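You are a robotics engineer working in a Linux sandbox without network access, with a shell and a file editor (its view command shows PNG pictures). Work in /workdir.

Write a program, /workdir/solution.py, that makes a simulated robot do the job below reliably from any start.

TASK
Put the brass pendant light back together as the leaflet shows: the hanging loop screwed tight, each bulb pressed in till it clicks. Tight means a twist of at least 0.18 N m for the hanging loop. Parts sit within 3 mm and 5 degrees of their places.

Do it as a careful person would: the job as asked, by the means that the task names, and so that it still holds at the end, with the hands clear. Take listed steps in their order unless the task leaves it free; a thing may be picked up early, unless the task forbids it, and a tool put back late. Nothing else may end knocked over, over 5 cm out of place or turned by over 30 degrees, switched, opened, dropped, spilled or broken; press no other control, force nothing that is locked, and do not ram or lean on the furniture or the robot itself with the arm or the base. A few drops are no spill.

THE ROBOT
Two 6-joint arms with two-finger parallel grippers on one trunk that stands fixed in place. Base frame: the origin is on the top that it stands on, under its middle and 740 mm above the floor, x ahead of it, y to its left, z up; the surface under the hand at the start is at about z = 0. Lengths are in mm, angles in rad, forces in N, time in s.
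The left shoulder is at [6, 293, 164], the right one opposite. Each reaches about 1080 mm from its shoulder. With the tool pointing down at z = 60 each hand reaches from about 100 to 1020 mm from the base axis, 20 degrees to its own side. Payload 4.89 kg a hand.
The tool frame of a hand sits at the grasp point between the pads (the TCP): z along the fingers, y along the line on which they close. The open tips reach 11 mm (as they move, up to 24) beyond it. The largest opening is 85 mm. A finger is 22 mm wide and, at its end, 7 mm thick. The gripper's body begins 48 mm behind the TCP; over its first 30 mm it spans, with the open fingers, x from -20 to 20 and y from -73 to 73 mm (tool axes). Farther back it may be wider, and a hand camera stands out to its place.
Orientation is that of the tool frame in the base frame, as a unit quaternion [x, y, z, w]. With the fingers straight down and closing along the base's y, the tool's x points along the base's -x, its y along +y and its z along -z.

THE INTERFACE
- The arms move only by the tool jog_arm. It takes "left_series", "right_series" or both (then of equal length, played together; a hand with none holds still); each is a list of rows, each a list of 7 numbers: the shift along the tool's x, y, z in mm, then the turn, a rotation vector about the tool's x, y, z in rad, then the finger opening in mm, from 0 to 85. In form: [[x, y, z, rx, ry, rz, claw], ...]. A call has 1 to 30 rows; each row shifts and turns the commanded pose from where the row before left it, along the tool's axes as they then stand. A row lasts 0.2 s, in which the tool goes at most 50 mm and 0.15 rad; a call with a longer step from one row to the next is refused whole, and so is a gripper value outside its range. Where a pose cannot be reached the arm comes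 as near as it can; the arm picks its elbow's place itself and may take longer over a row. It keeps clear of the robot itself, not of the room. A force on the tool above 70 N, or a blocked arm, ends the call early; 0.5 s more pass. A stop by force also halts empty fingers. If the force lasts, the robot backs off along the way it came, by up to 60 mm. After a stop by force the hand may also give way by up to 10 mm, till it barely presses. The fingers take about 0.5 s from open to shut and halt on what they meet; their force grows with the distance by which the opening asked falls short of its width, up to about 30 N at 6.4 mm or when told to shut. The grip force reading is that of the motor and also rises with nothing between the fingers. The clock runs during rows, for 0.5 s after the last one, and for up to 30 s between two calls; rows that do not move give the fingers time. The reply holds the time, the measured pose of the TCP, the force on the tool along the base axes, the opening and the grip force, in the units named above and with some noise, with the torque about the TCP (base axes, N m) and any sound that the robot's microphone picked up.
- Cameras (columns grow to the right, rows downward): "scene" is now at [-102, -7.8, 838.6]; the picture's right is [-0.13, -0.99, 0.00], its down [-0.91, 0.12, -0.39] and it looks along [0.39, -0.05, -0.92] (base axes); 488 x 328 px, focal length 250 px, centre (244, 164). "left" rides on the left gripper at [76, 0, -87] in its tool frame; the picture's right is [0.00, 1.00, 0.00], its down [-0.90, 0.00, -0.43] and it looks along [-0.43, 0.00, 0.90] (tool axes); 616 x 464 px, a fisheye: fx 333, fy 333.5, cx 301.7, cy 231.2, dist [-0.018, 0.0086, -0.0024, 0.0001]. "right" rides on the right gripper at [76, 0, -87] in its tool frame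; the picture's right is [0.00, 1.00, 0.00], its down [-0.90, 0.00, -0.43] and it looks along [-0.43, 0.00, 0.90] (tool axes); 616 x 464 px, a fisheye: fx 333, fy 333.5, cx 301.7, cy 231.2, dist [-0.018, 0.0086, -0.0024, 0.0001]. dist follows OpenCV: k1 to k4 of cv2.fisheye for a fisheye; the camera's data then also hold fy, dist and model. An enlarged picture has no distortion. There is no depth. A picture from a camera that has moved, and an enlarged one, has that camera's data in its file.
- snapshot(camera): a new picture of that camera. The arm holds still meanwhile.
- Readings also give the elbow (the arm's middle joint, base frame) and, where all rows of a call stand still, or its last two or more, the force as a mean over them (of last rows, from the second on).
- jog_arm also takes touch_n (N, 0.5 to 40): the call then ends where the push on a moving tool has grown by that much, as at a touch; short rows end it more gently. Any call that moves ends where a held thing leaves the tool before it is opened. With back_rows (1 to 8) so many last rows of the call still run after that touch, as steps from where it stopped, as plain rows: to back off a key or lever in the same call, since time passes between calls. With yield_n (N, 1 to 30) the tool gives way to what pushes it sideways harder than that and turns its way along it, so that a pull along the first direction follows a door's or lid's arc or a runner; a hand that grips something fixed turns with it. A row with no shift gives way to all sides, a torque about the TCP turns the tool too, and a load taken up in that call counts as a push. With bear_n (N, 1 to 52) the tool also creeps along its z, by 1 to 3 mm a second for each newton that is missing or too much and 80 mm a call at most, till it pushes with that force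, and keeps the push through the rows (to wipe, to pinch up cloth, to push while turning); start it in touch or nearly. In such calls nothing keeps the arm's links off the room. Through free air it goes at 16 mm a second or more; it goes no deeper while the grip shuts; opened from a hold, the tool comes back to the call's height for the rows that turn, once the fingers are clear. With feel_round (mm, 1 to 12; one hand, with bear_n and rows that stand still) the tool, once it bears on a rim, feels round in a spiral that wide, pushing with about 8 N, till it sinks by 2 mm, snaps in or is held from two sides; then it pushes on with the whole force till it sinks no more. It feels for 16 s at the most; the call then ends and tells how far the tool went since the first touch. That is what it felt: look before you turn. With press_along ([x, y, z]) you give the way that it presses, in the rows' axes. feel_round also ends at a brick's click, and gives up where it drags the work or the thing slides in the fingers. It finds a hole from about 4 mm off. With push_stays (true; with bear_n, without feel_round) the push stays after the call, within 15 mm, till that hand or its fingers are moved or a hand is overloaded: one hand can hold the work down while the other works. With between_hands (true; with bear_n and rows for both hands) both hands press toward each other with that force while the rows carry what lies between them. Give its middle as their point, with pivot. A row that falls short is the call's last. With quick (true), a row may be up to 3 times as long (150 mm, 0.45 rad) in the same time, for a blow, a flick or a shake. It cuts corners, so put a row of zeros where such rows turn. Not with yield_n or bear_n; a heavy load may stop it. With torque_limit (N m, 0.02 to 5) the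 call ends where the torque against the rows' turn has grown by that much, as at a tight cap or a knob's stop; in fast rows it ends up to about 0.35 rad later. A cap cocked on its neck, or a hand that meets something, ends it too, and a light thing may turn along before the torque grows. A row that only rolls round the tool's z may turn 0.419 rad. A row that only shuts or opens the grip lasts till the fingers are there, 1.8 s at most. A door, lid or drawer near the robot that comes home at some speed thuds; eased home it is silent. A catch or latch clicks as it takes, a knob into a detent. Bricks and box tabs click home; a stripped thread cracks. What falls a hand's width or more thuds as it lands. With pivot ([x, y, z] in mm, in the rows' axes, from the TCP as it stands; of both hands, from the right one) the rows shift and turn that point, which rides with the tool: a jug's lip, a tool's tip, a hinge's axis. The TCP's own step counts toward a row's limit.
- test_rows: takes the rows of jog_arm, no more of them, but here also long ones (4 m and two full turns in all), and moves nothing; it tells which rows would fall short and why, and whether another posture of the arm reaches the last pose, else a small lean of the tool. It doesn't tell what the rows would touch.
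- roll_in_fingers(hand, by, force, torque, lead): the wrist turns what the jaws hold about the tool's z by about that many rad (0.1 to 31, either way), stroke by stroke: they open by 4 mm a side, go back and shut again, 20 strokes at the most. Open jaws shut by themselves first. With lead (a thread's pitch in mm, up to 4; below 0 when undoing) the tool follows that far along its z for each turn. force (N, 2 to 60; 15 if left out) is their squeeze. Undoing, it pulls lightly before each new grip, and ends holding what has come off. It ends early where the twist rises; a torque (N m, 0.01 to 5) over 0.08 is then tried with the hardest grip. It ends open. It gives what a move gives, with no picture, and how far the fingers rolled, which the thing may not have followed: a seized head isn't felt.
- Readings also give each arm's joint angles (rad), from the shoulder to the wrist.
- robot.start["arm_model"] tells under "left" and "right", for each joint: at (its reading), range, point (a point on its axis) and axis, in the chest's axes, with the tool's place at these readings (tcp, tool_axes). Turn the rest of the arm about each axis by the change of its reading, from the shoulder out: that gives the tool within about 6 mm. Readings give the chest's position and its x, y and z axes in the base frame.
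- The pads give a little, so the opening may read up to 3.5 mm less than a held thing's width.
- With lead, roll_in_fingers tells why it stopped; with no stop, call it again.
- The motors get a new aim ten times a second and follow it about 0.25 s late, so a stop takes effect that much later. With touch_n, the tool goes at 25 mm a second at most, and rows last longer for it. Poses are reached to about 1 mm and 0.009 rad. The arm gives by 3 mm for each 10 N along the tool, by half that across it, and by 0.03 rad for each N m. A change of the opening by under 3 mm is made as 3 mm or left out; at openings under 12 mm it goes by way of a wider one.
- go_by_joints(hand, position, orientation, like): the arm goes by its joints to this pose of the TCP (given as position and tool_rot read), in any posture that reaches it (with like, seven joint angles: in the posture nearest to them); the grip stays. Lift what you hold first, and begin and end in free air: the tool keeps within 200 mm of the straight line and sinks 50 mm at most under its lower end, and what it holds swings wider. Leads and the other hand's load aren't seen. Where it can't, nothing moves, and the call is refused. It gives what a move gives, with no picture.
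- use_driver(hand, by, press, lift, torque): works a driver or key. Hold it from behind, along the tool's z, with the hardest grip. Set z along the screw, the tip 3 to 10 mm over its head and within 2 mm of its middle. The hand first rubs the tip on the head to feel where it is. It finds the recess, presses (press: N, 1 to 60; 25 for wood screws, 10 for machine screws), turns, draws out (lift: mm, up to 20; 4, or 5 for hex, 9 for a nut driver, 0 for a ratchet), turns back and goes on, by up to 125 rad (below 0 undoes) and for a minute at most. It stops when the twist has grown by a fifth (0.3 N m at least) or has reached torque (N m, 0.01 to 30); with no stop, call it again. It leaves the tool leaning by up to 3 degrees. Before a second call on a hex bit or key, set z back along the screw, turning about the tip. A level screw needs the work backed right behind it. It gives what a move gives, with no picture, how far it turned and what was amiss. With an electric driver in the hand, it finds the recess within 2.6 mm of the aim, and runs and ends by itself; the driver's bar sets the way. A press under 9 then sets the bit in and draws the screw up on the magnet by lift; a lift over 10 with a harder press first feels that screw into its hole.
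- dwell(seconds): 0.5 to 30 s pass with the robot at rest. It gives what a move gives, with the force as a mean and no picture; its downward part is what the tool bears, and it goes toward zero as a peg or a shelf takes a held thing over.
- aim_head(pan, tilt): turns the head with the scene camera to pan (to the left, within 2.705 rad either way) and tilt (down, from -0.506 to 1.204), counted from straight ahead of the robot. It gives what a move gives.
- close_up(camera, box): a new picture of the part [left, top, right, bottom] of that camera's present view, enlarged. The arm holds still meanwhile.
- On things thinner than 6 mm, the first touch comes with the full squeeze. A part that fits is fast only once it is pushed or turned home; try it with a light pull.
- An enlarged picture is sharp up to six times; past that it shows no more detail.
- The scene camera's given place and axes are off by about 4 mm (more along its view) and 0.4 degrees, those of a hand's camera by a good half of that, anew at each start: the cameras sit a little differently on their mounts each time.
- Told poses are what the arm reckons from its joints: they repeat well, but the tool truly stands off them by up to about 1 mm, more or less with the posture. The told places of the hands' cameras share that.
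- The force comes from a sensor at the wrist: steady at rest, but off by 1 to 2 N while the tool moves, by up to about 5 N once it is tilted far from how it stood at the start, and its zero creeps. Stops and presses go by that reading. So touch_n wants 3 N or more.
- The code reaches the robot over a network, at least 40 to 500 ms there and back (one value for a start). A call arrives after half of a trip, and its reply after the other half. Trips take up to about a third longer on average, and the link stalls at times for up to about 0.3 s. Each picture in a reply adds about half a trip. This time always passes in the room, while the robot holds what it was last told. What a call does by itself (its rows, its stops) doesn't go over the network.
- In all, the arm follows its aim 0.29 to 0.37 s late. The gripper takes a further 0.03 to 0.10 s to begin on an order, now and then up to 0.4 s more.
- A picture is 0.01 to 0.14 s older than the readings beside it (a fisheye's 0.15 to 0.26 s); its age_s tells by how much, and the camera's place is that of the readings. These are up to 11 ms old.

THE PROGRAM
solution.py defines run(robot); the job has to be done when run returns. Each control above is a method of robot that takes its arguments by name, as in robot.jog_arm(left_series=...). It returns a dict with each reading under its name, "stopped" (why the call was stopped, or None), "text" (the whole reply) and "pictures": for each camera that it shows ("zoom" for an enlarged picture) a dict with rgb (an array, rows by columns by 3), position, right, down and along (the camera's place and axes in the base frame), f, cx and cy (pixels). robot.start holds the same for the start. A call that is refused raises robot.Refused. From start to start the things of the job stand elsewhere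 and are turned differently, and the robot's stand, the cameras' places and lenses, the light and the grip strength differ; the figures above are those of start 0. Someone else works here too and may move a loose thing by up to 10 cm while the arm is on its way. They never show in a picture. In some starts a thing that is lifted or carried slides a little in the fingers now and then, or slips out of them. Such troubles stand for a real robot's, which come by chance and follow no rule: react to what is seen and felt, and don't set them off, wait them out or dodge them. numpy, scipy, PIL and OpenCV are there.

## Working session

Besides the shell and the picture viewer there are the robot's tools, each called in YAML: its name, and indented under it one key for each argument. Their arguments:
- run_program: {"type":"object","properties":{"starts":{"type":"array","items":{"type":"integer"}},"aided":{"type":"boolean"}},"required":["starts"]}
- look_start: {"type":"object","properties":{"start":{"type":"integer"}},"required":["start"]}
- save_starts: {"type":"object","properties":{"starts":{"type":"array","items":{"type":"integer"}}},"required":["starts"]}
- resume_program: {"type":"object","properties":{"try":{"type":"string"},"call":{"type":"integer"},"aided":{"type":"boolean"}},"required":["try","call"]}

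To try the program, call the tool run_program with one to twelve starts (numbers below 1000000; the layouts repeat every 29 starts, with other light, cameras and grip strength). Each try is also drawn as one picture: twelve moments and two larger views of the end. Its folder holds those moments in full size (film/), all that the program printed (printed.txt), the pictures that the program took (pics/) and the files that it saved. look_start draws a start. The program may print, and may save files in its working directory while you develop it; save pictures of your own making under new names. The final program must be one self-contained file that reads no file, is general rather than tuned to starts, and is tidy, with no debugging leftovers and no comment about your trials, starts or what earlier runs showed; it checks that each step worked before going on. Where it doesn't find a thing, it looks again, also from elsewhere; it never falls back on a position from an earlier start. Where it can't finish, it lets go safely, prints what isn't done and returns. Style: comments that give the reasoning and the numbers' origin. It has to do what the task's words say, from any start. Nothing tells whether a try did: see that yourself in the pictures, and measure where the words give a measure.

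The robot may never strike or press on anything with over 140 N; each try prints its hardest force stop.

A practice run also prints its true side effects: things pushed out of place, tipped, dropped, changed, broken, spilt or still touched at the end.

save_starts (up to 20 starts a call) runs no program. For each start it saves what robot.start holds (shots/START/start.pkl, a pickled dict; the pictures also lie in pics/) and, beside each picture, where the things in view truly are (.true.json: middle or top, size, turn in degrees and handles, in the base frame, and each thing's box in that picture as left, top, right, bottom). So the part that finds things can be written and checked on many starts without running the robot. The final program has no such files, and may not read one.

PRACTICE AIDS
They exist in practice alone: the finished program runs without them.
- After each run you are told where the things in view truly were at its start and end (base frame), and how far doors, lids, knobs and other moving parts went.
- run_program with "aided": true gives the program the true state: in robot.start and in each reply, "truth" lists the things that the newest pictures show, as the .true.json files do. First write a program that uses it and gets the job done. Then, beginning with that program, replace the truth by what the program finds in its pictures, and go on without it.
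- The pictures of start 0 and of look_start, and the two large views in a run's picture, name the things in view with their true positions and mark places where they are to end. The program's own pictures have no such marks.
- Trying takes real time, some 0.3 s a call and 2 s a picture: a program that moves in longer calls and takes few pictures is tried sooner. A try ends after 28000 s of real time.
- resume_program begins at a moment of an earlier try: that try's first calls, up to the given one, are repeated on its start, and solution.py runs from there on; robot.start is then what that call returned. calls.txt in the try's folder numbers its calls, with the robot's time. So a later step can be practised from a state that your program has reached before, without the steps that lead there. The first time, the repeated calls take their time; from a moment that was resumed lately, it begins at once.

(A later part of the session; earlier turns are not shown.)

```bash
cd /workdir; cat src/c_things.py src/d_kin.py
```

```text
# ----------------------------------------------------------------------------------------------
# The lamp and its parts. All sizes were measured in enlarged pictures of the things themselves.
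# ----------------------------------------------------------------------------------------------

PLATE_HALF, PLATE_TOP = vec(50, 50), 14.0  # the wooden plate that holds the lamp on the table
ROD_TOP, SOCKET_TOP = 160.0, 116.0
ARM_REACH, TUBE_RADIUS = 105.0, 4.5        # from the rod to each of the three sockets
ARM_LINE = ((28, 47), (45, 52), (72, 25), (98, 24), (105, 45))  # a lamp arm: (from the rod, height)
RACK_HALF, RACK_TOP = vec(22, 75), 13.0
HUB = Solid((14, 0), (14, 26), (53, 26), (57, 16), (62, 16), (62, 5), (159, 5), (160, 4), (160, 0))
SOCKET = Solid((45, 0), (45, 8.5), (62.9, 8.5), (62.9, 16.9), (66, 16.9), (66, 8.5), (115, 8.5), (116, 7.5),
               (116, 5.75), (115.1, 4.86), (105, 4.86), (105, 0))
LEAFLET_HALF, LEAFLET_DEPTH, LEAFLET_TOP = 210.0, 153.0, 265.0  # an A3 sheet that leans back by 30 degrees


class Colour:
    """A range of colours, as (lightness, red against green, blue against green).

    They are logarithms and are taken against the green table close by, which cancels the light and
    the camera's colour cast. The range runs from a colour in shadow to the same in full light.
    """

    def __init__(self, dark, bright, spread):
        self.dark, self.bright, self.spread = (np.array(v, np.float32) for v in (dark, bright, spread))

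    def match(self, tint):
        """1 within the range, falling to 0.5 at `spread` from it."""
        lit = np.clip((tint[..., :1] - self.dark[0]) / (self.bright[0] - self.dark[0]), 0, 1)
        off = (((tint - self.dark - lit * (self.bright - self.dark)) / self.spread) ** 2).sum(-1)
        return 1 / (1 + off * off * off)


GREEN = Colour((-0.8, 0, -0.01), (0.2, 0, 0), (0.4, 0.05, 0.06))
BLUE = Colour((-0.8, -0.2, 0.5), (0.4, -0.25, 0.7), (0.6, 0.35, 0.35))
BRASS = Colour((-0.7, 0.3, -0.55), (0.9, 0.27, -0.25), (0.5, 0.15, 0.28))
AMBER = Colour((-0.6, 0.57, -0.9), (0.4, 0.57, -0.75), (0.5, 0.17, 0.6))
IVORY = Colour((-0.9, 0.22, -0.25), (1.0, 0.18, -0.03), (0.4, 0.09, 0.1))
WHITE = Colour((0.3, 0.16, 0.05), (1.3, 0.16, 0.1), (0.35, 0.07, 0.08))
FROSTED = Colour((0.05, 0.085, 0.03), (0.75, 0.13, 0.12), (0.3, 0.055, 0.07))
WOOD = Colour((-0.5, 0.47, -0.36), (0.8, 0.42, -0.24), (0.5, 0.14, 0.17))
BRASS_OR_WOOD = Colour((-0.7, 0.4, -0.55), (0.9, 0.38, -0.3), (0.5, 0.26, 0.35))
# Upright is a hair off the vertical, so that an axis still tells which way the loop's ring faces.
UPRIGHT, UPSIDE_DOWN = np.pi / 2 - 1e-4, -np.pi / 2


class Kind:
    """A kind of part. All are round about their axis, but for the ring of the hanging loop.

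    wall, bore: the outside from the lower end up and the inside from there down, as (height, radius)
    rests:      how it can rest on the table, as the rise of its axis; the first is the usual one
    grips:      the heights at which the pads can take it, the best first
    end_grips:  (height, width) for pads that overlap only one of its ends, enough to move it when it lies
    inset:      how far the fingertips reach past that point
    seat:       the height of its lower end on the finished lamp
    """

    def __init__(self, name, count, colour, wall, bore, rests, grips, inset, seat, end_grips=(), ring=None):
        self.name, self.count, self.colour, self.rests = name, count, colour, rests
        self.bodies = [Solid(*wall, *bore)] + ([ring] if ring else [])
        self.wires = np.vstack([body.wires for body in self.bodies])
        self.profile = np.array(wall, float)
        if ring:
            angles = np.linspace(-0.9, np.pi / 2, 7)
            self.profile = np.vstack([wall, (ring.radius + ring.tube) * headings(angles)[:, 1::-1] + (ring.middle[2], 0)])
        self.height, self.radius = self.profile[-1, 0], self.profile[:, 1].max()
        self.grips, self.end_grips, self.inset, self.seat = grips, end_grips, inset, seat
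        self.either_way_up = np.allclose(self.profile, (self.profile * (-1, 1) + (self.height, 0))[::-1])

    def radius_at(self, height):
        return np.interp(height, *self.profile.T)

    def width_at(self, grip):
        return 2 * self.radius_at(grip + np.arange(-6, 7)).max()

    def resting(self, place, rise, yaw=0.0):
        """A part of this kind on the table, with its middle over `place`."""
        axis = heading(yaw) * np.cos(rise) + UP * np.sin(rise)
        part = Part(self, vec(*place[:2], 0) - axis * self.height / 2, axis)
        part.origin[2] -= part.wires()[..., 2].min() - WIRE_GAP / 2 * np.cos(rise)
        return part


COLUMN = Kind("blue glass column", 1, BLUE,
              [(0, 16), (5.5, 16), (7.8, 12.7), (14, 18.9), (22, 21.9), (32, 21.9), (42.5, 17.6), (51, 13), (70, 13)],
              [(70, 6.7), (68.8, 5.5), (1.2, 5.5), (0, 6.7)], (UPRIGHT, 0, UPSIDE_DOWN), grips=(62, 27), inset=8, seat=62)
COLLAR = Kind("brass collar", 1, BRASS, [(0, 13), (5, 18), (15, 18), (20, 13)],
              [(20, 6.7), (18.8, 5.5), (1.2, 5.5), (0, 6.7)], (UPRIGHT, 0), grips=(10,), inset=7, seat=132)
LOOP = Kind("hanging loop", 1, BRASS, [(0, 12), (1, 12.9), (14, 12.9), (17, 10)], [(17, 0), (12, 0), (12, 5.9), (0, 5.9)],
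            (-0.3, UPRIGHT), grips=(8,), inset=6, seat=159, end_grips=((37, 31.3),), ring=Ring(30.8, 12.7, 2.95))
DISH = Kind("amber glass dish", 3, AMBER, [(0, 27.2), (2.15, 29.4), (14.2, 29.4)],
            [(14.2, 26.85), (5.45, 25.35), (4.1, 8.95), (0, 8.95)], (UPRIGHT, 0, UPSIDE_DOWN), grips=(8,), inset=6, seat=66)
SLEEVE = Kind("candle sleeve", 3, IVORY, [(0, 12.2), (44.5, 12.2)], [(44.5, 9.9), (43.5, 8.95), (1, 8.95), (0, 9.9)],
              (UPRIGHT, 0), grips=(34, 22), inset=10, seat=70.5)
BULB = Kind("candle bulb", 3, WHITE,
            [(0, 3.6), (9.5, 3.6), (9.55, 6.55), (13.15, 6.55), (20.15, 9.55), (33.05, 9.55), (44.25, 5), (47.15, 0.1)],
            [(47.15, 0), (0, 0)], (0,), grips=(27,), inset=8, seat=106.7, end_grips=((2, 13.1), (17, 19.1), (37, 19.1)))
SHADE = Kind("frosted glass shade", 3, FROSTED,
             [(0, 24.5), (13.8, 24.5), (38.9, 28.85), (58.4, 28.85), (87.3, 24.05), (99.8, 25.85)],
             [(99.8, 23.55), (87.3, 21.75), (58.4, 26.55), (38.9, 26.55), (13.8, 22.2), (0, 22.2)],
             (UPRIGHT, 0, UPSIDE_DOWN), grips=(63, 40), inset=14, seat=70.5)
LOOP_TIGHT = COLLAR.seat + COLLAR.height  # from its seat on the rod's end it screws down onto the collar
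LEAFLET_ORDER = (COLUMN, COLLAR, LOOP, DISH, SLEEVE, BULB, SHADE)


class Part:
    """One part: `origin` is the middle of its lower end, `axis` points from there to its upper end."""

    def __init__(self, kind, origin, axis=UP):
        self.kind, self.origin, self.axis = kind, np.array(origin, float), np.array(axis, float)
        self.ready = False  # on the table: known to be within reach when its turn comes; on the lamp: known to be home

    @property
    def middle(self):
        return self.origin + self.axis * self.kind.height / 2

    @property
    def standing(self):
        return abs(self.axis[2]) > 0.9

    @property
    def rise(self):
        return np.arcsin(np.clip(self.axis[2], -1, 1))

    @property
    def yaw(self):
        return np.arctan2(self.axis[1], self.axis[0])

    def wires(self):
        return self.origin + self.kind.wires @ axes_about(self.axis).T

    def distance(self, points):
        return Placed(self.kind.bodies, self.origin, axes_about(self.axis)).distance(points)

    def balls(self):
        """Balls (x, y, z, radius) that fill the part's outline: rings of them where it is wide."""
        frame, balls = axes_about(self.axis), []
        size = min(9.0, self.kind.height / 2)
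        for height in np.linspace(size, self.kind.height - size, int(self.kind.height / 12) + 1):
            centre = self.origin + height * self.axis
            radius = self.kind.radius_at(np.linspace(height - 5, height + 5, 3)).max()
            if radius < 14:
                balls.append([*centre, radius])
            else:
                balls += [[*(centre + frame @ heading(a) * (radius - size)), size + 1]
                          for a in np.arange(0, 2 * np.pi, np.pi / 5)]
        return np.array(balls)


class Lamp:
    """The fixed body of the lamp."""

    def __init__(self, centre, yaw):
        self.centre, self.yaw = vec(centre[0], centre[1], 0), yaw
        self.plate = Box(self.centre, yaw, PLATE_HALF, PLATE_TOP)

    def arm_direction(self, peg):
        return heading(self.yaw + peg * 2 * np.pi / 3)

    def peg(self, peg):
        """The foot point of the rod (peg None) or of socket 0, 1 or 2."""
        return self.centre if peg is None else self.centre + ARM_REACH * self.arm_direction(peg)

    def tubes(self):
        """The three bent arms as (end, end, radius)."""
        lines = [[self.centre + reach * self.arm_direction(peg) + height * UP for reach, height in ARM_LINE] for peg in range(3)]
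        return [(start, end, TUBE_RADIUS) for line in lines for start, end in zip(line, line[1:])]

    def wires(self):
        return np.vstack([self.centre + HUB.wires, self.plate.wires()] + [self.peg(peg) + SOCKET.wires for peg in range(3)]
                         + [np.linspace(start, end, 20)[:, None] + (radius - 1) * CIRCLE for start, end, radius in self.tubes()])

    def distance(self, points):
        found = np.full(len(points), Solid.MARGIN)
        near = (norm(points[:, :2] - self.centre[:2]) < ARM_REACH + 17 + Solid.MARGIN) & (points[:, 2] < ROD_TOP + Solid.MARGIN)
        points = points[near]
        found[near] = np.min([HUB.distance(points - self.centre), self.plate.distance(points), to_capsules(points, self.tubes())]
                             + [SOCKET.distance(points - self.peg(peg)) for peg in range(3)], 0)
        return found


class Leaflet:
    """The leaflet on its stand, a wedge: `edge` is the middle of its lower edge, from where it leans back along `yaw`."""

    def __init__(self, edge, yaw):
        self.edge, self.axes = edge, turn(yaw * UP)

    def distance(self, points):
        back, along, up = ((points - self.edge) @ self.axes).T
        sheet = (up * LEAFLET_DEPTH - back * LEAFLET_TOP) / np.hypot(LEAFLET_DEPTH, LEAFLET_TOP)
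        return np.max([sheet, -back, back - LEAFLET_DEPTH - 45, abs(along) - LEAFLET_HALF - 5, up - LEAFLET_TOP], 0) - 3

    def balls(self):
        """Balls that cover the sheet and the wedge's two ends."""
        points = np.array([(back, along, up * back / LEAFLET_DEPTH) for back in np.linspace(0, LEAFLET_DEPTH, 34)
                           for along in np.linspace(-LEAFLET_HALF, LEAFLET_HALF, 43)
                           for up in ((LEAFLET_TOP,) if abs(along) < LEAFLET_HALF else np.linspace(0, LEAFLET_TOP, 20))])
        return np.c_[self.edge + points @ self.axes.T, np.full(len(points), 8.0)]


# ----------------------------------------------------------------------------------------------
# The arms. Link lengths and joint ranges are those of robot.start["arm_model"]; its third joint
# is fixed and left out. Link thicknesses and the gripper's shape were measured in pictures.
# ----------------------------------------------------------------------------------------------

SIDE = {"left": 1, "right": -1}
OTHER = {"left": "right", "right": "left"}
SHOULDER = {hand: vec(60, 420 * side, 164) for hand, side in SIDE.items()}
UPPER_ARM, FOREARM, WRIST_OFFSET, WRIST_LINK, HAND_LENGTH = 425.0, 392.0, 134.0, 100.0, 242.0
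# The ranges less a little. The elbow and the middle wrist joint also stay off their stretched
# positions, where a small step of the tool needs a large one of the joints.
JOINT_LOW = vec(-2.92, -1.60, 0.30, -1.10, 0.30, -3.00)
JOINT_HIGH = vec(2.92, 1.90, 2.82, 4.70, 2.84, 3.00)


def arm_chain(hand, joints):
    """For rows of joint angles: the TCP, the tool's axes and the links as (end, end, radius)."""
    side, q = SIDE[hand], np.atleast_2d(joints).T[..., None]
    ahead = np.cos(q[0]) * vec(1, 0, 0) - side * np.sin(q[0]) * vec(0, 1, 0)
    across = -side * np.cross(UP, ahead)

    def ray(angle):
        return np.sin(angle) * ahead + np.cos(angle) * UP

    shoulder = SHOULDER[hand] + 0 * ahead
    elbow = shoulder + UPPER_ARM * ray(q[1])
    first = elbow + FOREARM * ray(q[1] + q[2]) + 7 * across
    second = first + (WRIST_OFFSET - 7) * across
    pitch = q[1] + q[2] - q[3] + np.pi / 2
    link = ray(pitch)
    third = second + WRIST_LINK * link
    z = ray(pitch + np.pi / 2) * np.sin(q[4]) + across * np.cos(q[4])
    x = -link * np.cos(q[5]) + side * np.cross(z, link) * np.sin(q[5])
    links = [(shoulder - 130 * UP, shoulder + 10 * UP, 64), (shoulder + 38 * across, shoulder + 152 * across, 61),
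             (shoulder + 138 * across, elbow + 138 * across, 52), (elbow + 10 * across, elbow + 150 * across, 60),
             (elbow + 7 * across, first, 42), (first - 20 * across, second, 41),
             (second - 15 * link, third, 41), (third - 15 * z, third + 110 * z, 40)]
    return third + HAND_LENGTH * z, np.stack([x, np.cross(z, x), z], -1), links


def tool_pose(hand, joints):
    position, axes, _ = arm_chain(hand, joints)
    return position[0], axes[0]


def solve_joints(hand, positions, axes):
    """Joint angles for rows of tool poses, elbow up as at the start; NaN where there are none."""
    side, positions = SIDE[hand], np.atleast_2d(positions)
    axes = np.broadcast_to(axes, (len(positions), 3, 3))
    x, z = axes[..., 0], axes[..., 2]
    wrist = positions - HAND_LENGTH * z - SHOULDER[hand]
    with np.errstate(invalid="ignore"):
        bearing = np.arctan2(wrist[:, 1], wrist[:, 0]) + side * np.arcsin(WRIST_OFFSET / norm(wrist[:, :2]))
        ahead = np.stack([np.cos(bearing), np.sin(bearing), 0 * bearing], 1)
        across = -side * np.cross(UP, ahead)
        bend = np.arccos(np.clip((z * across).sum(1), -1, 1))
        pitch = np.arctan2(-z[:, 2], (z * ahead).sum(1))
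        link = np.sin(pitch)[:, None] * ahead + np.cos(pitch)[:, None] * UP
        wrist = wrist - WRIST_LINK * link
        out, up = (wrist * ahead).sum(1), wrist[:, 2]
        elbow = np.arccos((out ** 2 + up ** 2 - UPPER_ARM ** 2 - FOREARM ** 2) / (2 * UPPER_ARM * FOREARM))
        lift = np.arctan2(out, up) - np.arctan2(FOREARM * np.sin(elbow), UPPER_ARM + FOREARM * np.cos(elbow))
        roll = np.arctan2(side * (np.cross(link, x) * z).sum(1), -(link * x).sum(1))
        joints = np.stack([-side * bearing, lift, elbow, lift + elbow - pitch + np.pi / 2, bend, roll], 1)
        middle = (JOINT_LOW + JOINT_HIGH) / 2
        joints = (joints - middle + np.pi) % (2 * np.pi) - np.pi + middle
        joints[~((joints >= JOINT_LOW) & (joints <= JOINT_HIGH)).all(1)] = np.nan
    return joints


def fingertip(opening):
    """How far the tips reach past the TCP: they swing on 57 mm links, 11 mm when open, 24 when shut."""
    return np.sqrt(57.15 ** 2 - (opening / 2 - 5.1) ** 2) - 32.8


def hand_balls(opening):
    """The gripper with its camera as balls (x, y, z, radius) in the tool's axes."""
    half, tip = opening / 2, fingertip(opening)
    finger = [(x, half + 3.4, tip - z, 3.5) for x in (-7.7, -2.6, 2.6, 7.7) for z in np.linspace(3.5, 38, 7)]
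    finger += [(x, half + 9.6, tip - z, 3.8) for x in (-4, 4) for z in np.linspace(10, 40, 6)]
    joint, knuckle = vec(half + 7, tip - 44), vec(half + 25, tip - 50)
    for start, end, reach in ((joint, knuckle, 7), (joint, vec(12, -77), 12),
                              (knuckle, vec(55 + 0.13 * opening, -62 - 0.27 * opening), 10)):
        finger += [(x, *point, 8) for x in (-reach, 0, reach) for point in np.linspace(start, end, 4)]
    body = [(0, y, -63, 15) for y in (-14, 0, 14)] + [(0, y, -85, 20) for y in (-44, -22, 0, 22, 44)]
    body += [(*(27 * heading(a))[:2], -113, 13) for a in np.arange(8) * np.pi / 4]
    body += [(-42, 0, -95, 19), (-42, 0, -110, 19), (52, 0, -116, 9), (82, 0, -99, 24)]
    return np.vstack([finger, np.array(finger) * vec(1, -1, 1, 1), body])


# ----------------------------------------------------------------------------------------------
# What the arms must keep clear of
# ----------------------------------------------------------------------------------------------

ROBOT_MARGIN = 22.0  # kept from the other arm; the robot itself refuses poses at about 15 mm
SELF_MARGIN = 30.0   # kept from the own base and upper arm; the robot refuses poses at 10 to 35 mm
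LINK_MARGIN = 10.0   # the links are known less well than the hand, so they keep this much more
MAST = [(vec(0, 0, 100), vec(-180, 0, 850), 24), (vec(-150, 0, 850), vec(-110, 0, 850), 70)] \
    + [(vec(-115, y, 95), vec(60, y, 95), 14) for y in (-19, 0, 19)]
ROBOT_FEET = [Placed([Solid((0, 0), (0, radius), (top, radius), (top, 0))], place * (1, 1, 0))
              for place, radius, top in ((0 * UP, 53, 90), (SHOULDER["left"], 77, 35), (SHOULDER["right"], 77, 35))]
ROOM_REACH = 780.0   # shelves and other benches begin some 850 mm to either side of the lamp


def robot_balls(joints, openings):
    """The whole robot as balls (x, y, z, radius), from each hand's joint angles and opening."""
    capsules, balls = MAST + [(0 * UP, 80 * UP, 53)], []
    for hand in SIDE:
        position, axes, links = arm_chain(hand, joints[hand])
        capsules = capsules + [(start[0], end[0], radius) for start, end, radius in links]
        balls += [[*(position[0] + axes[0] @ ball[:3]), ball[3]] for ball in hand_balls(openings[hand])[:-1]]
        balls += [[*(SHOULDER[hand] * (1, 1, 0) + 60 * out + 17 * UP), 20] for out in CIRCLE]
    balls += [[*point, radius] for start, end, radius in capsules
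              for point in np.linspace(start, end, int(2 * norm(end - start) / radius) + 2)]
    return np.array(balls)


class Obstacles:
    """The room as one arm meets it, with the other arm at rest. Each of the `things` tells its distance from points."""

    def __init__(self, hand, other_joints, things, middle=0.0):
        self.hand, self.things, self.middle = hand, list(things) + ROBOT_FEET, middle
        position, axes, links = arm_chain(OTHER[hand], other_joints)
        self.other_arm = [(start[0], end[0], radius) for start, end, radius in links]
        self.other_arm += [(position[0] + axes[0] @ vec(*start), position[0] + axes[0] @ vec(*end), radius)
                           for start, end, radius in (((0, -50, -5), (0, 50, -5), 30), ((0, -55, -60), (0, 55, -60), 35),
                                                      ((-40, 0, -100), (82, 0, -100), 26))]

    def to_things(self, points):
        """Distance from points to the things on the table and to the camera mast."""
        nearest = to_capsules(points, MAST)
        low = points[:, 2] < LEAFLET_TOP + Solid.MARGIN
        near = points[low]
        found = np.min([thing.distance(near) for thing in self.things], 0)
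        nearest[low] = np.minimum(nearest[low], np.where(found < Solid.MARGIN - 1, found, np.inf))
        return nearest

    def arm_balls(self, joints, opening, load):
        """For rows of joint angles: the middles of balls that fill the arm, their radii, and the links.

        Also tells how many of the balls, from the first on, make up the hand, and the hand with the wrist.
        """
        position, axes, links = arm_chain(self.hand, joints)
        balls = hand_balls(opening) if load is None else np.vstack([hand_balls(opening), load])
        points, radii = [position[:, None] + np.einsum("nij,mj->nmi", axes, balls[:, :3])], [balls[:, 3]]
        for start, end, radius in links[:0:-1]:
            shares = np.linspace(0, 1, int(norm(end[0] - start[0]) / 36) + 2)[:, None]
            points.append(start[:, None] + shares * (end - start)[:, None])
            radii.append(np.full(len(shares), float(radius)))
        return np.concatenate(points, 1), np.concatenate(radii), links, len(balls), sum(map(len, radii[:4]))

    def lowest(self, joints, opening, load=None):
        """For rows of joint angles: the height of the lowest point of the hand, its load and the wrist."""
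        points, radii, _, _, in_wrist = self.arm_balls(joints, opening, load)
        return (points[..., 2] - radii)[:, :in_wrist].min(1)

    def clearance(self, joints, opening, load=None):
        """For rows of joint angles: the smallest gap to anything, less the margins; -99 without a pose.

        load: balls in the tool's axes for a part in the fingers. The table counts only when it
        would be touched, because the fingertips have to come within a millimetre or two of it.
        """
        joints = np.atleast_2d(joints)
        result = np.full(len(joints), -99.0)
        valid = ~np.isnan(joints).any(1)
        if not valid.any():
            return result
        points, radii, links, in_hand, in_wrist = self.arm_balls(joints[valid], opening, load)
        padded = radii + LINK_MARGIN * (np.arange(len(radii)) >= in_hand)
        gap = (self.to_things(points.reshape(-1, 3)).reshape(points.shape[:2]) - padded).min(1)
        # Every fourth of the small balls is enough against the robot, with its wide margins.
        few = np.flatnonzero((radii > 9) | (np.arange(len(radii)) % 4 == 0))
        wrist, hand = few[few < in_wrist], few[few < in_hand]
        robot = np.min([(to_capsules(points[:, few], self.other_arm) - radii[few]).min(1) - ROBOT_MARGIN,
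                        (to_capsules(points[:, hand], links[3:5]) - radii[hand]).min(1) - ROBOT_MARGIN,
                        ROOM_REACH - (abs(points[..., 1] - self.middle) + radii).max(1)], 0)
        own = (to_capsules(points[:, wrist], links[:3]) - radii[wrist]).min(1) - SELF_MARGIN
        # Where the wide margins are kept, they shall not pass for a narrow gap. The one to the
        # arm's own base is less sure, so poses close to it stay second choice.
        gap = np.min([gap, np.where(robot < 0, robot, 3 * robot + 12), np.where(own < 0, own, 2 + own / 2 + own ** 2 / 60)], 0)
        floor = (points[..., 2] - padded - 5 * (radii > 12)).min(1)
        result[valid] = np.where(floor < 0.3, np.minimum(gap, floor - 1), gap)
        return result


# ----------------------------------------------------------------------------------------------
# Paths
# ----------------------------------------------------------------------------------------------

ROW_SHIFT, ROW_TURN = 48.0, 0.145  # just under the limits of a row
TRAVEL_HEIGHT = 115.0              # above the tallest loose part, wherever someone may have put it
TRAVEL_GAP = 15.0


def rows_needed(hand, start, end):
    """How many rows a straight move in joint angles takes."""
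    position, axes, _ = arm_chain(hand, np.linspace(start, end, 9))
    shifts = norm(np.diff(position, axis=0))
    turns = np.arccos(np.clip((np.einsum("nij,nij->n", axes[1:], axes[:-1]) - 1) / 2, -1, 1))
    return max(1, int(np.ceil(8.3 * max(shifts.max() / ROW_SHIFT, turns.max() / ROW_TURN))))


def shifted(hand, joints, shifts):
    """Joint angles for the same tool axes at each of the shifts from the pose of `joints`."""
    position, axes = tool_pose(hand, joints)
    found = solve_joints(hand, position + np.atleast_2d(shifts), axes)
    with np.errstate(invalid="ignore"):
        found[abs(found - joints).max(1) > 1.5] = np.nan  # a joint would have to go the other way round
    return found


def find_path(obstacles, start, goal, opening, load=None):
    """Corner points, in joint angles, of a free path high over the loose parts; None if none is found.

    The hand goes straight if it can, else it rises at both ends, no more than it must;
    failing that it goes by way of one more point, drawn at random.
    """
    hand, gaps = obstacles.hand, obstacles.clearance([start, goal], opening, load)
    if gaps[1] < 0:
        return None
    ends, heights = arm_chain(hand, [start, goal])[0], obstacles.lowest([start, goal], opening, load)

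    def free(first, second):
        joints = np.linspace(first, second, 3 * rows_needed(hand, first, second) + 1)
        for some in (joints[2::5], joints):
            if len(some):
                # Close to an end the path need only be as free and as high as that end itself.
                away = norm(arm_chain(hand, some)[0][:, None] - ends)
                gap = np.maximum(gaps + away / 6, np.minimum(gaps + away / 2, 0)).min(1) - 1.5
                height = (heights + away / 3).min(1) - 1.5
                if (obstacles.lowest(some, opening, load) < np.minimum(height, TRAVEL_HEIGHT)).any() \
                        or (obstacles.clearance(some, opening, load) < np.minimum(gap, TRAVEL_GAP)).any():
                    return False
        return True

    def raised(joints, level):
        """The steps straight up to this level, as far as they are free."""
        rise = level - tool_pose(hand, joints)[0][2]
        steps = [joints]
        if rise > 5:
            for step in shifted(hand, joints, np.outer(np.linspace(0, rise, int(rise / 47) + 2)[1:], UP)):
                if np.isnan(step).any() or not free(steps[-1], step):
                    break
                steps.append(step)
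        return steps

    if free(start, goal):
        return [start, goal]
    options = []
    for level in np.arange(ends[:, 2].min() + 45, max(ends[:, 2].max() + 60, 480), 45):
        options.append((raised(start, level), raised(goal, level)[::-1]))
        if free(options[-1][0][-1], options[-1][1][0]):
            return options[-1][0] + options[-1][1]
    random = np.random.default_rng(0)
    for spread in (0.3, 0.3, 0.6, 0.6, 1.0, 1.0):
        up, down = options[random.integers(len(options) // 2, len(options))]
        between = up[-1] + random.uniform(0, 1, (60, 6)) * (down[0] - up[-1]) + random.normal(0, spread, (60, 6))
        between = np.clip(between, JOINT_LOW, JOINT_HIGH)
        between = between[obstacles.clearance(between, opening, load) > TRAVEL_GAP]
        for point in sorted(between, key=lambda q: rows_needed(hand, up[-1], q) + rows_needed(hand, q, down[0])):
            if free(up[-1], point) and free(point, down[0]):
                return up + [point] + down
    return None


def pace(obstacles, corners, opening, load=None):
    """Joint angles for each row of a path.

    The arm lags some 0.3 s and so cuts corners: it waits a row at each, and goes at half speed near things.
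    """
    rows = []
    for first, second in zip(corners, corners[1:]):
        halves = np.linspace(first, second, 2 * rows_needed(obstacles.hand, first, second) + 1)[1:]
        keep = obstacles.clearance(halves, opening, load) < 2 * TRAVEL_GAP
        keep[1::2] = True
        rows += [*halves[keep], second]
    return np.array(rows)
```

```bash
cd /workdir; cat src/e_arm.py src/f_camera.py src/g_fit.py
```

```text
class Arm:
    """One arm: turns poses into rows, and keeps track of the commanded pose that rows start from."""

    def __init__(self, robot, hand, readings):
        self.robot, self.hand, self.readings = robot, hand, readings
        self.position, self.axes = self.measured
        self.opening = float(np.clip(self.read("width"), 0, 85))
        self.sounds = []

    def read(self, name):
        return np.array(self.readings[f"{self.hand}_{name}"], float)

    @property
    def measured(self):
        return self.read("position"), Rotation.from_quat(self.read("tool_rot")).as_matrix()

    @property
    def joints(self):
        return np.delete(self.read("joint angles"), 2)

    def line(self, position, axes=None, step=ROW_SHIFT, start=None):
        """Poses, one for each row, straight to this pose from `start` or the commanded pose."""
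        first, first_axes = start or (self.position, self.axes)
        rotation = np.zeros(3) if axes is None else turn_between(first_axes, axes)
        count = int(np.ceil(max(norm(position - first) / step, norm(rotation) / ROW_TURN, 1e-6)))
        return [(first + (position - first) * share, first_axes @ turn(rotation * share))
                for share in np.arange(1, count + 1) / count]

    def through(self, places, axes=None, step=ROW_SHIFT):
        """Poses, one for each row, from place to place."""
        poses = self.stay()
        for place in places:
            poses += self.line(place, axes, step, poses[-1])
        return poses[1:]

    def along(self, joints, goal):
        """Poses, one for each row, through rows of joint angles; the last two make way for the exact pose `goal`."""
        poses = self.stay() + list(zip(*arm_chain(self.hand, joints)[:2]))[:-2] + [goal] * 2
        return [pose for before, after in zip(poses, poses[1:]) for pose in self.line(*after, step=49.5, start=before)]

    def stay(self, rows=1):
        return [(self.position, self.axes)] * rows

    def rows(self, poses, openings):
        before = self.stay() + list(poses[:-1])
        return [[*map(float, axes.T @ (pose[0] - position)), *map(float, turn_between(axes, pose[1])), float(opening)]
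                for (position, axes), pose, opening in zip(before, poses, openings)]

    def can_reach(self, *stretches):
        """Asks the robot whether it would follow these lists of poses (thinned out to the 30 rows of one call)."""
        stretches = [poses for poses in stretches if len(poses)]
        poses = [poses[i] for poses in stretches
                 for i in np.unique(np.linspace(len(poses) - 1, 0, 30 // len(stretches)).round().astype(int))]
        try:
            reply = self.robot.test_rows(**{f"{self.hand}_series": self.rows(poses, [self.opening] * len(poses))})
        except self.robot.Refused:
            return False
        return "fall short" not in reply["text"]

    def call(self, control, **arguments):
        """Runs one of the robot's controls and notes its readings and sounds."""
        try:
            reply = getattr(self.robot, control)(**arguments)
        except self.robot.Refused as refusal:
            raise Trouble(f"the robot refused a move: {refusal}") from refusal
        self.readings.update(reply)
        self.sounds += re.findall(r"heard: (.*)", reply["text"])
        return reply

    def has_clicked(self):
        return any("snap" in sound or "click" in sound for sound in self.sounds)

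    def play(self, poses, opening=None, **options):
        """Runs one row for each pose. Returns why the robot stopped early, or None.

        opening: one value for all rows or one for each. Raises Trouble if a pose was out of reach.
        """
        openings = np.broadcast_to(self.opening if opening is None else opening, len(poses))
        for first in range(0, len(poses), 30):
            some = slice(first, first + 30)
            reply = self.call("jog_arm", **{f"{self.hand}_series": self.rows(poses[some], openings[some])}, **options)
            self.position, self.axes = poses[some][-1]
            self.opening = float(openings[some][-1])
            if reply["stopped"] or "bear_n" in options or "out of reach" in reply["text"]:
                self.position, self.axes = self.measured
            if reply["stopped"]:
                return reply["stopped"]
            if "out of reach" in reply["text"]:
                raise Trouble(f"the {self.hand} hand cannot reach a pose")
        return None

    def glide(self, poses, opening=None):
        """A move through free air, where any stop is trouble."""
        stopped = self.play(poses, opening)
        if stopped:
            raise Trouble(f"the {self.hand} hand was {stopped}")
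        # Rounded readings let the reckoned command drift. The arm itself rests within 0.5 mm and
        # 0.009 rad of the command, so only a part of the difference is taken over.
        position, axes = self.measured
        self.position = self.position + 0.5 * (position - self.position)
        self.axes = self.axes @ turn(0.15 * turn_between(self.axes, axes))

    def grip(self, opening):
        """Moves the fingers and gives them the time to get there."""
        self.play(self.stay(3), opening)
        return float(self.read("width"))

    def back_along(self, poses):
        """Goes back to the first of these poses, from whichever of them it has come to."""
        reached = int(np.argmin([norm(position - self.position) for position, _ in poses]))
        self.play(self.through([position for position, _ in poses[:reached + 1:3][::-1]], poses[0][1]))


# ----------------------------------------------------------------------------------------------
# Pictures
# ----------------------------------------------------------------------------------------------

# A hand camera's nominal place and axes (right, down, along) in the tool's axes, and its lens.
MOUNT = vec(75.7, 0, -87)
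MOUNT_AXES = np.array([[0, 1, 0], [-0.9028, 0, -0.43], [-0.43, 0, 0.9028]]).T


class Picture:
    """A picture with its camera: a pinhole, or a fisheye where `dist` is given."""

    def __init__(self, data):
        self.rgb = np.asarray(data["rgb"], np.float32)
        self.position = np.array(data["position"], float)
        self.axes = np.array([data["right"], data["down"], data["along"]], float).T
        self.focal, self.centre = vec(data["f"], data.get("fy", data["f"])), vec(data["cx"], data["cy"])
        self.dist = data.get("dist")
        self.size = vec(self.rgb.shape[1], self.rgb.shape[0])

    def placed(self, position, axes):
        """The same picture with its camera at another pose, as for another frame of reference."""
        moved = copy.copy(self)
        moved.position, moved.axes = position, axes
        return moved

    def bent(self, angle):
        return np.polyval([*self.dist[::-1], 1], angle ** 2)

    def project(self, points):
        local = (points - self.position) @ self.axes
        if self.dist is None:
            return local[..., :2] / np.maximum(local[..., 2:], 1e-6) * self.focal + self.centre
        angle = np.arctan2(norm(local[..., :2]), local[..., 2])
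        return unit(local[..., :2]) * (angle * self.bent(angle))[..., None] * self.focal + self.centre

    def rays(self, pixels):
        flat = (pixels - self.centre) / self.focal
        angle = np.arctan(norm(flat))
        if self.dist is not None:
            for _ in range(5):
                angle = norm(flat) / self.bent(angle)
        return np.concatenate([unit(flat) * np.sin(angle)[..., None], np.cos(angle)[..., None]], -1) @ self.axes.T

    def shows(self, pixels, border=2):
        return ((pixels >= border) & (pixels <= self.size - 1 - border)).all(-1)

    def box(self, points, margin):
        """A square for close_up round these points, kept inside the picture."""
        pixels = self.project(points)
        low, high = pixels.min(0), pixels.max(0)
        # An enlarged picture is sharp up to six times, so a smaller box would gain nothing.
        side = np.clip((high - low).max() + 2 * margin, self.size[0] / 6, self.size[1] - 2)
        corner = np.clip((low + high - side) / 2, 0, self.size - 1 - side)
        return [int(v) for v in (*corner, *(corner + side))]


def sample(image, pixels):
    """The image between its pixels; zero outside."""
    flat = pixels.reshape(-1, 2).astype(np.float32)
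    count = len(flat)
    flat = np.resize(flat, (count // 1000 + 1, 1000, 2))
    values = cv2.remap(image, flat, None, cv2.INTER_LINEAR, borderMode=cv2.BORDER_CONSTANT)
    return values.reshape(-1, *image.shape[2:])[:count].reshape(*pixels.shape[:-1], *image.shape[2:])


def edge_field(image, blur):
    """For each pixel (a, b, c): an edge with the normal (x, y) scores a x² + b x y + c y², up to 1.

    The colour gradient is measured against the strongest one close by, so that a faint outline
    counts about as much as a glint, and against the picture's own grain.
    """
    smooth = cv2.GaussianBlur(image, (0, 0), blur)
    x, y = (cv2.Sobel(smooth, cv2.CV_32F, *order, scale=blur / 8) for order in ((1, 0), (0, 1)))
    field = np.dstack([(x * x).sum(2), 2 * (x * y).sum(2), (y * y).sum(2)])
    power = field[..., 0] + field[..., 2]
    width = 2 * int(1.5 * blur + 0.5) + 1
    peak = cv2.dilate(power, cv2.getStructuringElement(cv2.MORPH_ELLIPSE, (width, width)))
    return field / (peak + 8 * np.percentile(power[::4, ::4], 35) + 3)[..., None]


def fit_outline(picture, outline, posed, reach, levers):
    """Moves a model till its edges lie on the picture's. Returns its values and the share of edges found.

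    outline(camera): points on the edges that a camera at that place sees, and the edges' directions
    posed(values):   the model's origin and axes for some values, all zero at the first guess
    reach, levers:   for each value how far to search, and how many mm of edge one unit of it moves
    """
    values, reach, levers = np.zeros(len(reach)), np.array(reach, float), np.array(levers, float)
    per_mm = picture.focal[0] / norm(posed(values)[0] - picture.position)
    # The steps shrink from about a sixth of the reach to a fraction of a pixel.
    step = max((reach * levers).max() / (12 if len(reach) < 3 else 6), 0.5 / per_mm)
    counts, fields = np.ceil(reach * levers / step).astype(int), {}
    candidates = [values]
    while True:
        blur = round(max(1.3, 0.65 * step * per_mm), 1)
        if blur not in fields:
            fields[blur] = edge_field(picture.rgb, blur)
        moves = np.array(list(itertools.product(*(range(-n, n + 1) for n in counts)))) * step / levers
        found = []
        for values in candidates:
            origin, axes = posed(values)
            points, directions = outline((picture.position - origin) @ axes)

            def seen(change, shift=0.0):
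                origin, axes = posed(values + change)
                return picture.project(origin + (points + shift) @ axes.T)

            pixels = seen(0)
            x, y = unit(seen(0, 0.1 * directions) - pixels).T
            weights = np.stack([y * y, -x * y, x * x], 1).astype(np.float32)
            slopes = np.array([(seen(change) - seen(-change)) / (2 * change.sum()) for change in np.diag(1 / levers)])
            shown = max(picture.shows(pixels).sum(), len(pixels) / 2, 1)
            scores = (sample(fields[blur], pixels + np.tensordot(moves, slopes, 1)) * weights).sum((1, 2)) / shown
            # The best few separate peaks are followed up, as the first steps are coarse.
            for _ in range(3 if len(candidates) == 1 and step * per_mm > 2.5 else 1):
                best = scores.argmax()
                found.append((scores[best], values + moves[best]))
                scores[(abs(moves - moves[best]) * levers).max(1) < 2.1 * step] = -1
        found.sort(key=lambda pair: -pair[0])
        if step * per_mm < 0.3:
            return found[0][1], float(found[0][0])
        candidates = [values for _, values in found[:3 if step * per_mm > 2.5 else 1]]
        step, counts = step / 2, np.full(len(reach), 3 if len(reach) < 4 else 2)


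def outline_of(bodies, screens=(), spacing=1.5):
    """The outline function for fit_outline: the edges of `bodies` that neither they nor `screens` hide."""
    def outline(camera):
        points, directions = (np.vstack(found) for found in zip(*(body.edges(camera, spacing) for body in bodies)))
        sight = points[:, None] + unit(camera - points)[:, None] * np.r_[0:6:0.5, 6:70:1.0, 70:120:2.0][:, None]
        # A line of sight that only grazes a surface counts as free.
        hidden = np.any([(body.distance(sight) < -0.15).any(1) for body in (*bodies, *screens)], 0)
        return points[~hidden], directions[~hidden]
    return outline


def find_mount(picture, opening):
    """A hand camera's true place and axes in the tool's axes, from the light strips on the pads' sides.

    The strips lie 11 mm to the camera's side of the tool, 1.45 to 6.65 mm behind the pads' faces,
    and end 37 mm behind the fingertips.
    """
    tip, half = fingertip(opening), opening / 2
    points, outward = [], []
    for side in (-1, 1):
        for y, out in ((1.45, -side), (6.65, side)):
            points += [(11, side * (half + y), z) for z in np.linspace(tip - 34, tip - 11, 24)]
            outward += [(0, out, 0)] * 24
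        points += [(11, side * (half + y), tip - 37) for y in np.linspace(2.8, 5.4, 6)]
        outward += [(0, 0, -1)] * 6
    points, outward, grey = np.array(points), np.array(outward, float), picture.rgb.mean(2)

    def camera(error):
        return picture.placed(MOUNT + error[:3], turn(error[3:6]) @ MOUNT_AXES)

    pixels = camera(np.zeros(6)).project(points)
    along = unit(camera(np.zeros(6)).project(points + 0.1 * np.cross(outward, vec(1, 0, 0))) - pixels)
    normals = along[:, ::-1] * vec(1, -1)
    normals *= np.sign(((camera(np.zeros(6)).project(points + 0.1 * outward) - pixels) * normals).sum(1))[:, None]

    # First the shift at which the edges have most contrast. Only the strips' ends hold it lengthwise, so they count double.
    shifts = np.array(list(itertools.product(np.arange(-8, 8.1, 0.5), repeat=3))) @ MOUNT_AXES.T
    pixels = camera(np.zeros(6)).project(points[::2] - shifts[:, None])
    contrast = np.minimum(sample(grey, pixels - 2 * normals[::2]) - sample(grey, pixels + 2 * normals[::2]), 60)
    error = np.r_[shifts[(contrast @ (1 + abs(outward[::2, 2]))).argmax()], 0, 0, 0, 0]
    for reach in (4, 2.5, 2):
        offsets = np.arange(-reach - 3, reach + 3.01, 0.25)
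        pixels = camera(error).project(points)
        fall = -gaussian_filter1d(sample(grey, pixels[:, None] + offsets[:, None] * normals[:, None]), 4, axis=1, order=1)
        fall[:, abs(offsets) > reach] = 0
        weight = np.maximum(fall - 0.5 * fall.max(1, keepdims=True), 0) * (abs(offsets - offsets[fall.argmax(1), None]) < 2)
        edges = pixels + normals * (weight @ offsets / np.maximum(weight.sum(1), 1e-9))[:, None]

        def misfit(error):
            # error[6] lets blur widen the strips. The mount is off by some 2.5 mm and 0.003 rad.
            off = ((camera(error).project(points) - edges) * normals).sum(1) + error[6]
            return np.r_[off / 0.4, error[:3] / 2.5, error[3:6] / 0.003, error[6] / 0.3]

        error = least_squares(misfit, error, loss="soft_l1").x
    if np.median(abs(misfit(error))) > 1.5:
        raise Trouble("the pads are not seen clearly")
    return camera(error).position, camera(error).axes


# ----------------------------------------------------------------------------------------------
# Close measurements in enlarged pictures. Each gives its result and the share of the edges found.
# ----------------------------------------------------------------------------------------------

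# A model that lies on its part finds 0.4 to 0.8 of its edges, one beside it about 0.15.
CLEAR_SHARE, FAINT_SHARE = 0.3, 0.18


class Screen:
    """What may hide a part, in the part's own axes. `hiding` gives the distance from points in the picture's frame."""

    def __init__(self, hiding, origin, axes):
        self.hiding, self.origin, self.axes = hiding, origin, axes

    def distance(self, points):
        return self.hiding(self.origin + points.reshape(-1, 3) @ self.axes.T).reshape(points.shape[:-1])


def to_fingers(points, opening):
    """Distance from points in the tool's axes to the fingers, taken as two blocks."""
    x, y, z = points.T
    return np.max([abs(x) - 11.7, abs(abs(y) - opening / 2 - 7) - 7.5, z - fingertip(opening) - 0.7], 0)


def fit_peg(picture, body, foot):
    """Measures the foot point of the rod or of a socket, seen from straight above."""
    values, share = fit_outline(picture, outline_of([body], spacing=1.0), lambda v: (foot + (*v, 0), np.eye(3)), (7, 7), (1, 1))
    return foot + (*values, 0), share


def fit_resting(picture, part, hiding, reach):
    """Measures a part on the table, where it can only slide and turn about the vertical."""
    kind, frame = part.kind, axes_about(part.axis)
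    count = 2 if part.standing and kind is not LOOP else 3

    def posed(values):
        axes = turn(values[2:].sum() * UP) @ frame
        return part.middle + (*values[:2], 0) - axes[:, 2] * kind.height / 2, axes

    outline = outline_of(kind.bodies, [Screen(hiding, part.origin, frame)])
    lever = max(kind.radius, kind.height / 3)
    values, share = fit_outline(picture, outline, posed, vec(reach, reach, reach / lever)[:count], (1, 1, lever)[:count])
    origin, axes = posed(values)
    return Part(kind, origin, axes[:, 2]), share


def fit_held(picture, held, opening, downs):
    """Measures a part between the pads, in a picture that is placed in the tool's axes.

    The pads leave it free to slide along x and z and to swing about y. Its weight can only have
    drawn it along `downs`, the ways that were downward since it was last seen. A swing looks much
    like a slide along the line of sight, so it is believed only where no slide fits.
    """
    kind = held.kind
    grip = np.clip((vec(0, 0, fingertip(opening) - kind.inset) - held.origin) @ held.axis, 0, kind.height)
    across = vec(1, 0, 0) if kind is LOOP and abs(held.axis[2]) > 0.9 else vec(0, 1, 0)  # where the ring lies
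    level = unit(np.cross(across, held.axis))
    frame = np.stack([level, np.cross(held.axis, level), held.axis], 1)

    def fit(guess, reach):
        def posed(values):
            axes = turn(vec(0, values[2:].sum(), 0)) @ frame
            return held.origin + guess + grip * (held.axis - axes[:, 2]) + vec(values[0], 0, values[1]), axes

        outline = outline_of(kind.bodies, [Screen(lambda points: to_fingers(points, opening), held.origin + guess, frame)])
        values, share = fit_outline(picture, outline, posed, reach, (1, 1, max(kind.radius, kind.height / 3))[:len(reach)])
        origin, axes = posed(values)
        return Part(kind, origin, axes[:, 2]), share

    found, share = fit(0 * UP, (3, 3))
    slid = max((fit(length * down, (4.5, 4.5)) for down in downs for length in (6, 13, 20)), key=lambda pair: pair[1])
    found, share = slid if slid[1] > share + 0.04 else (found, share)
    if share < CLEAR_SHARE:
        return max((found, share), fit(0 * UP, (12, 12, 0.5)), key=lambda pair: pair[1])
    # Along the line of sight one picture is good to some 1.5 mm only, less than the grasp itself
    # is. That part of a slide is believed as far as the part has plainly slid across the picture.
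    slide, sight = found.origin - held.origin, unit((held.middle - picture.position) * (1, 0, 1))
    along = slide @ sight
    found.origin -= sight * along / (1 + (max(norm(slide - along * sight), abs(along) / 2) / 2) ** 4)
    return found, share


def fit_seated(picture, part, bodies, hiding):
    """Measures how far above its expected height a part on a peg stands, from 5 mm below to 15 mm above."""
    frame, aside = axes_about(part.axis), unit(np.cross(UP, part.origin - picture.position))
    outline = outline_of(bodies, [Screen(hiding, part.origin, frame)])
    values, share = fit_outline(picture, outline, lambda v: (part.origin + v[0] * aside + (v[1] + 5) * UP, frame), (3, 10), (1, 1))
    return values[1] + 5, share
```

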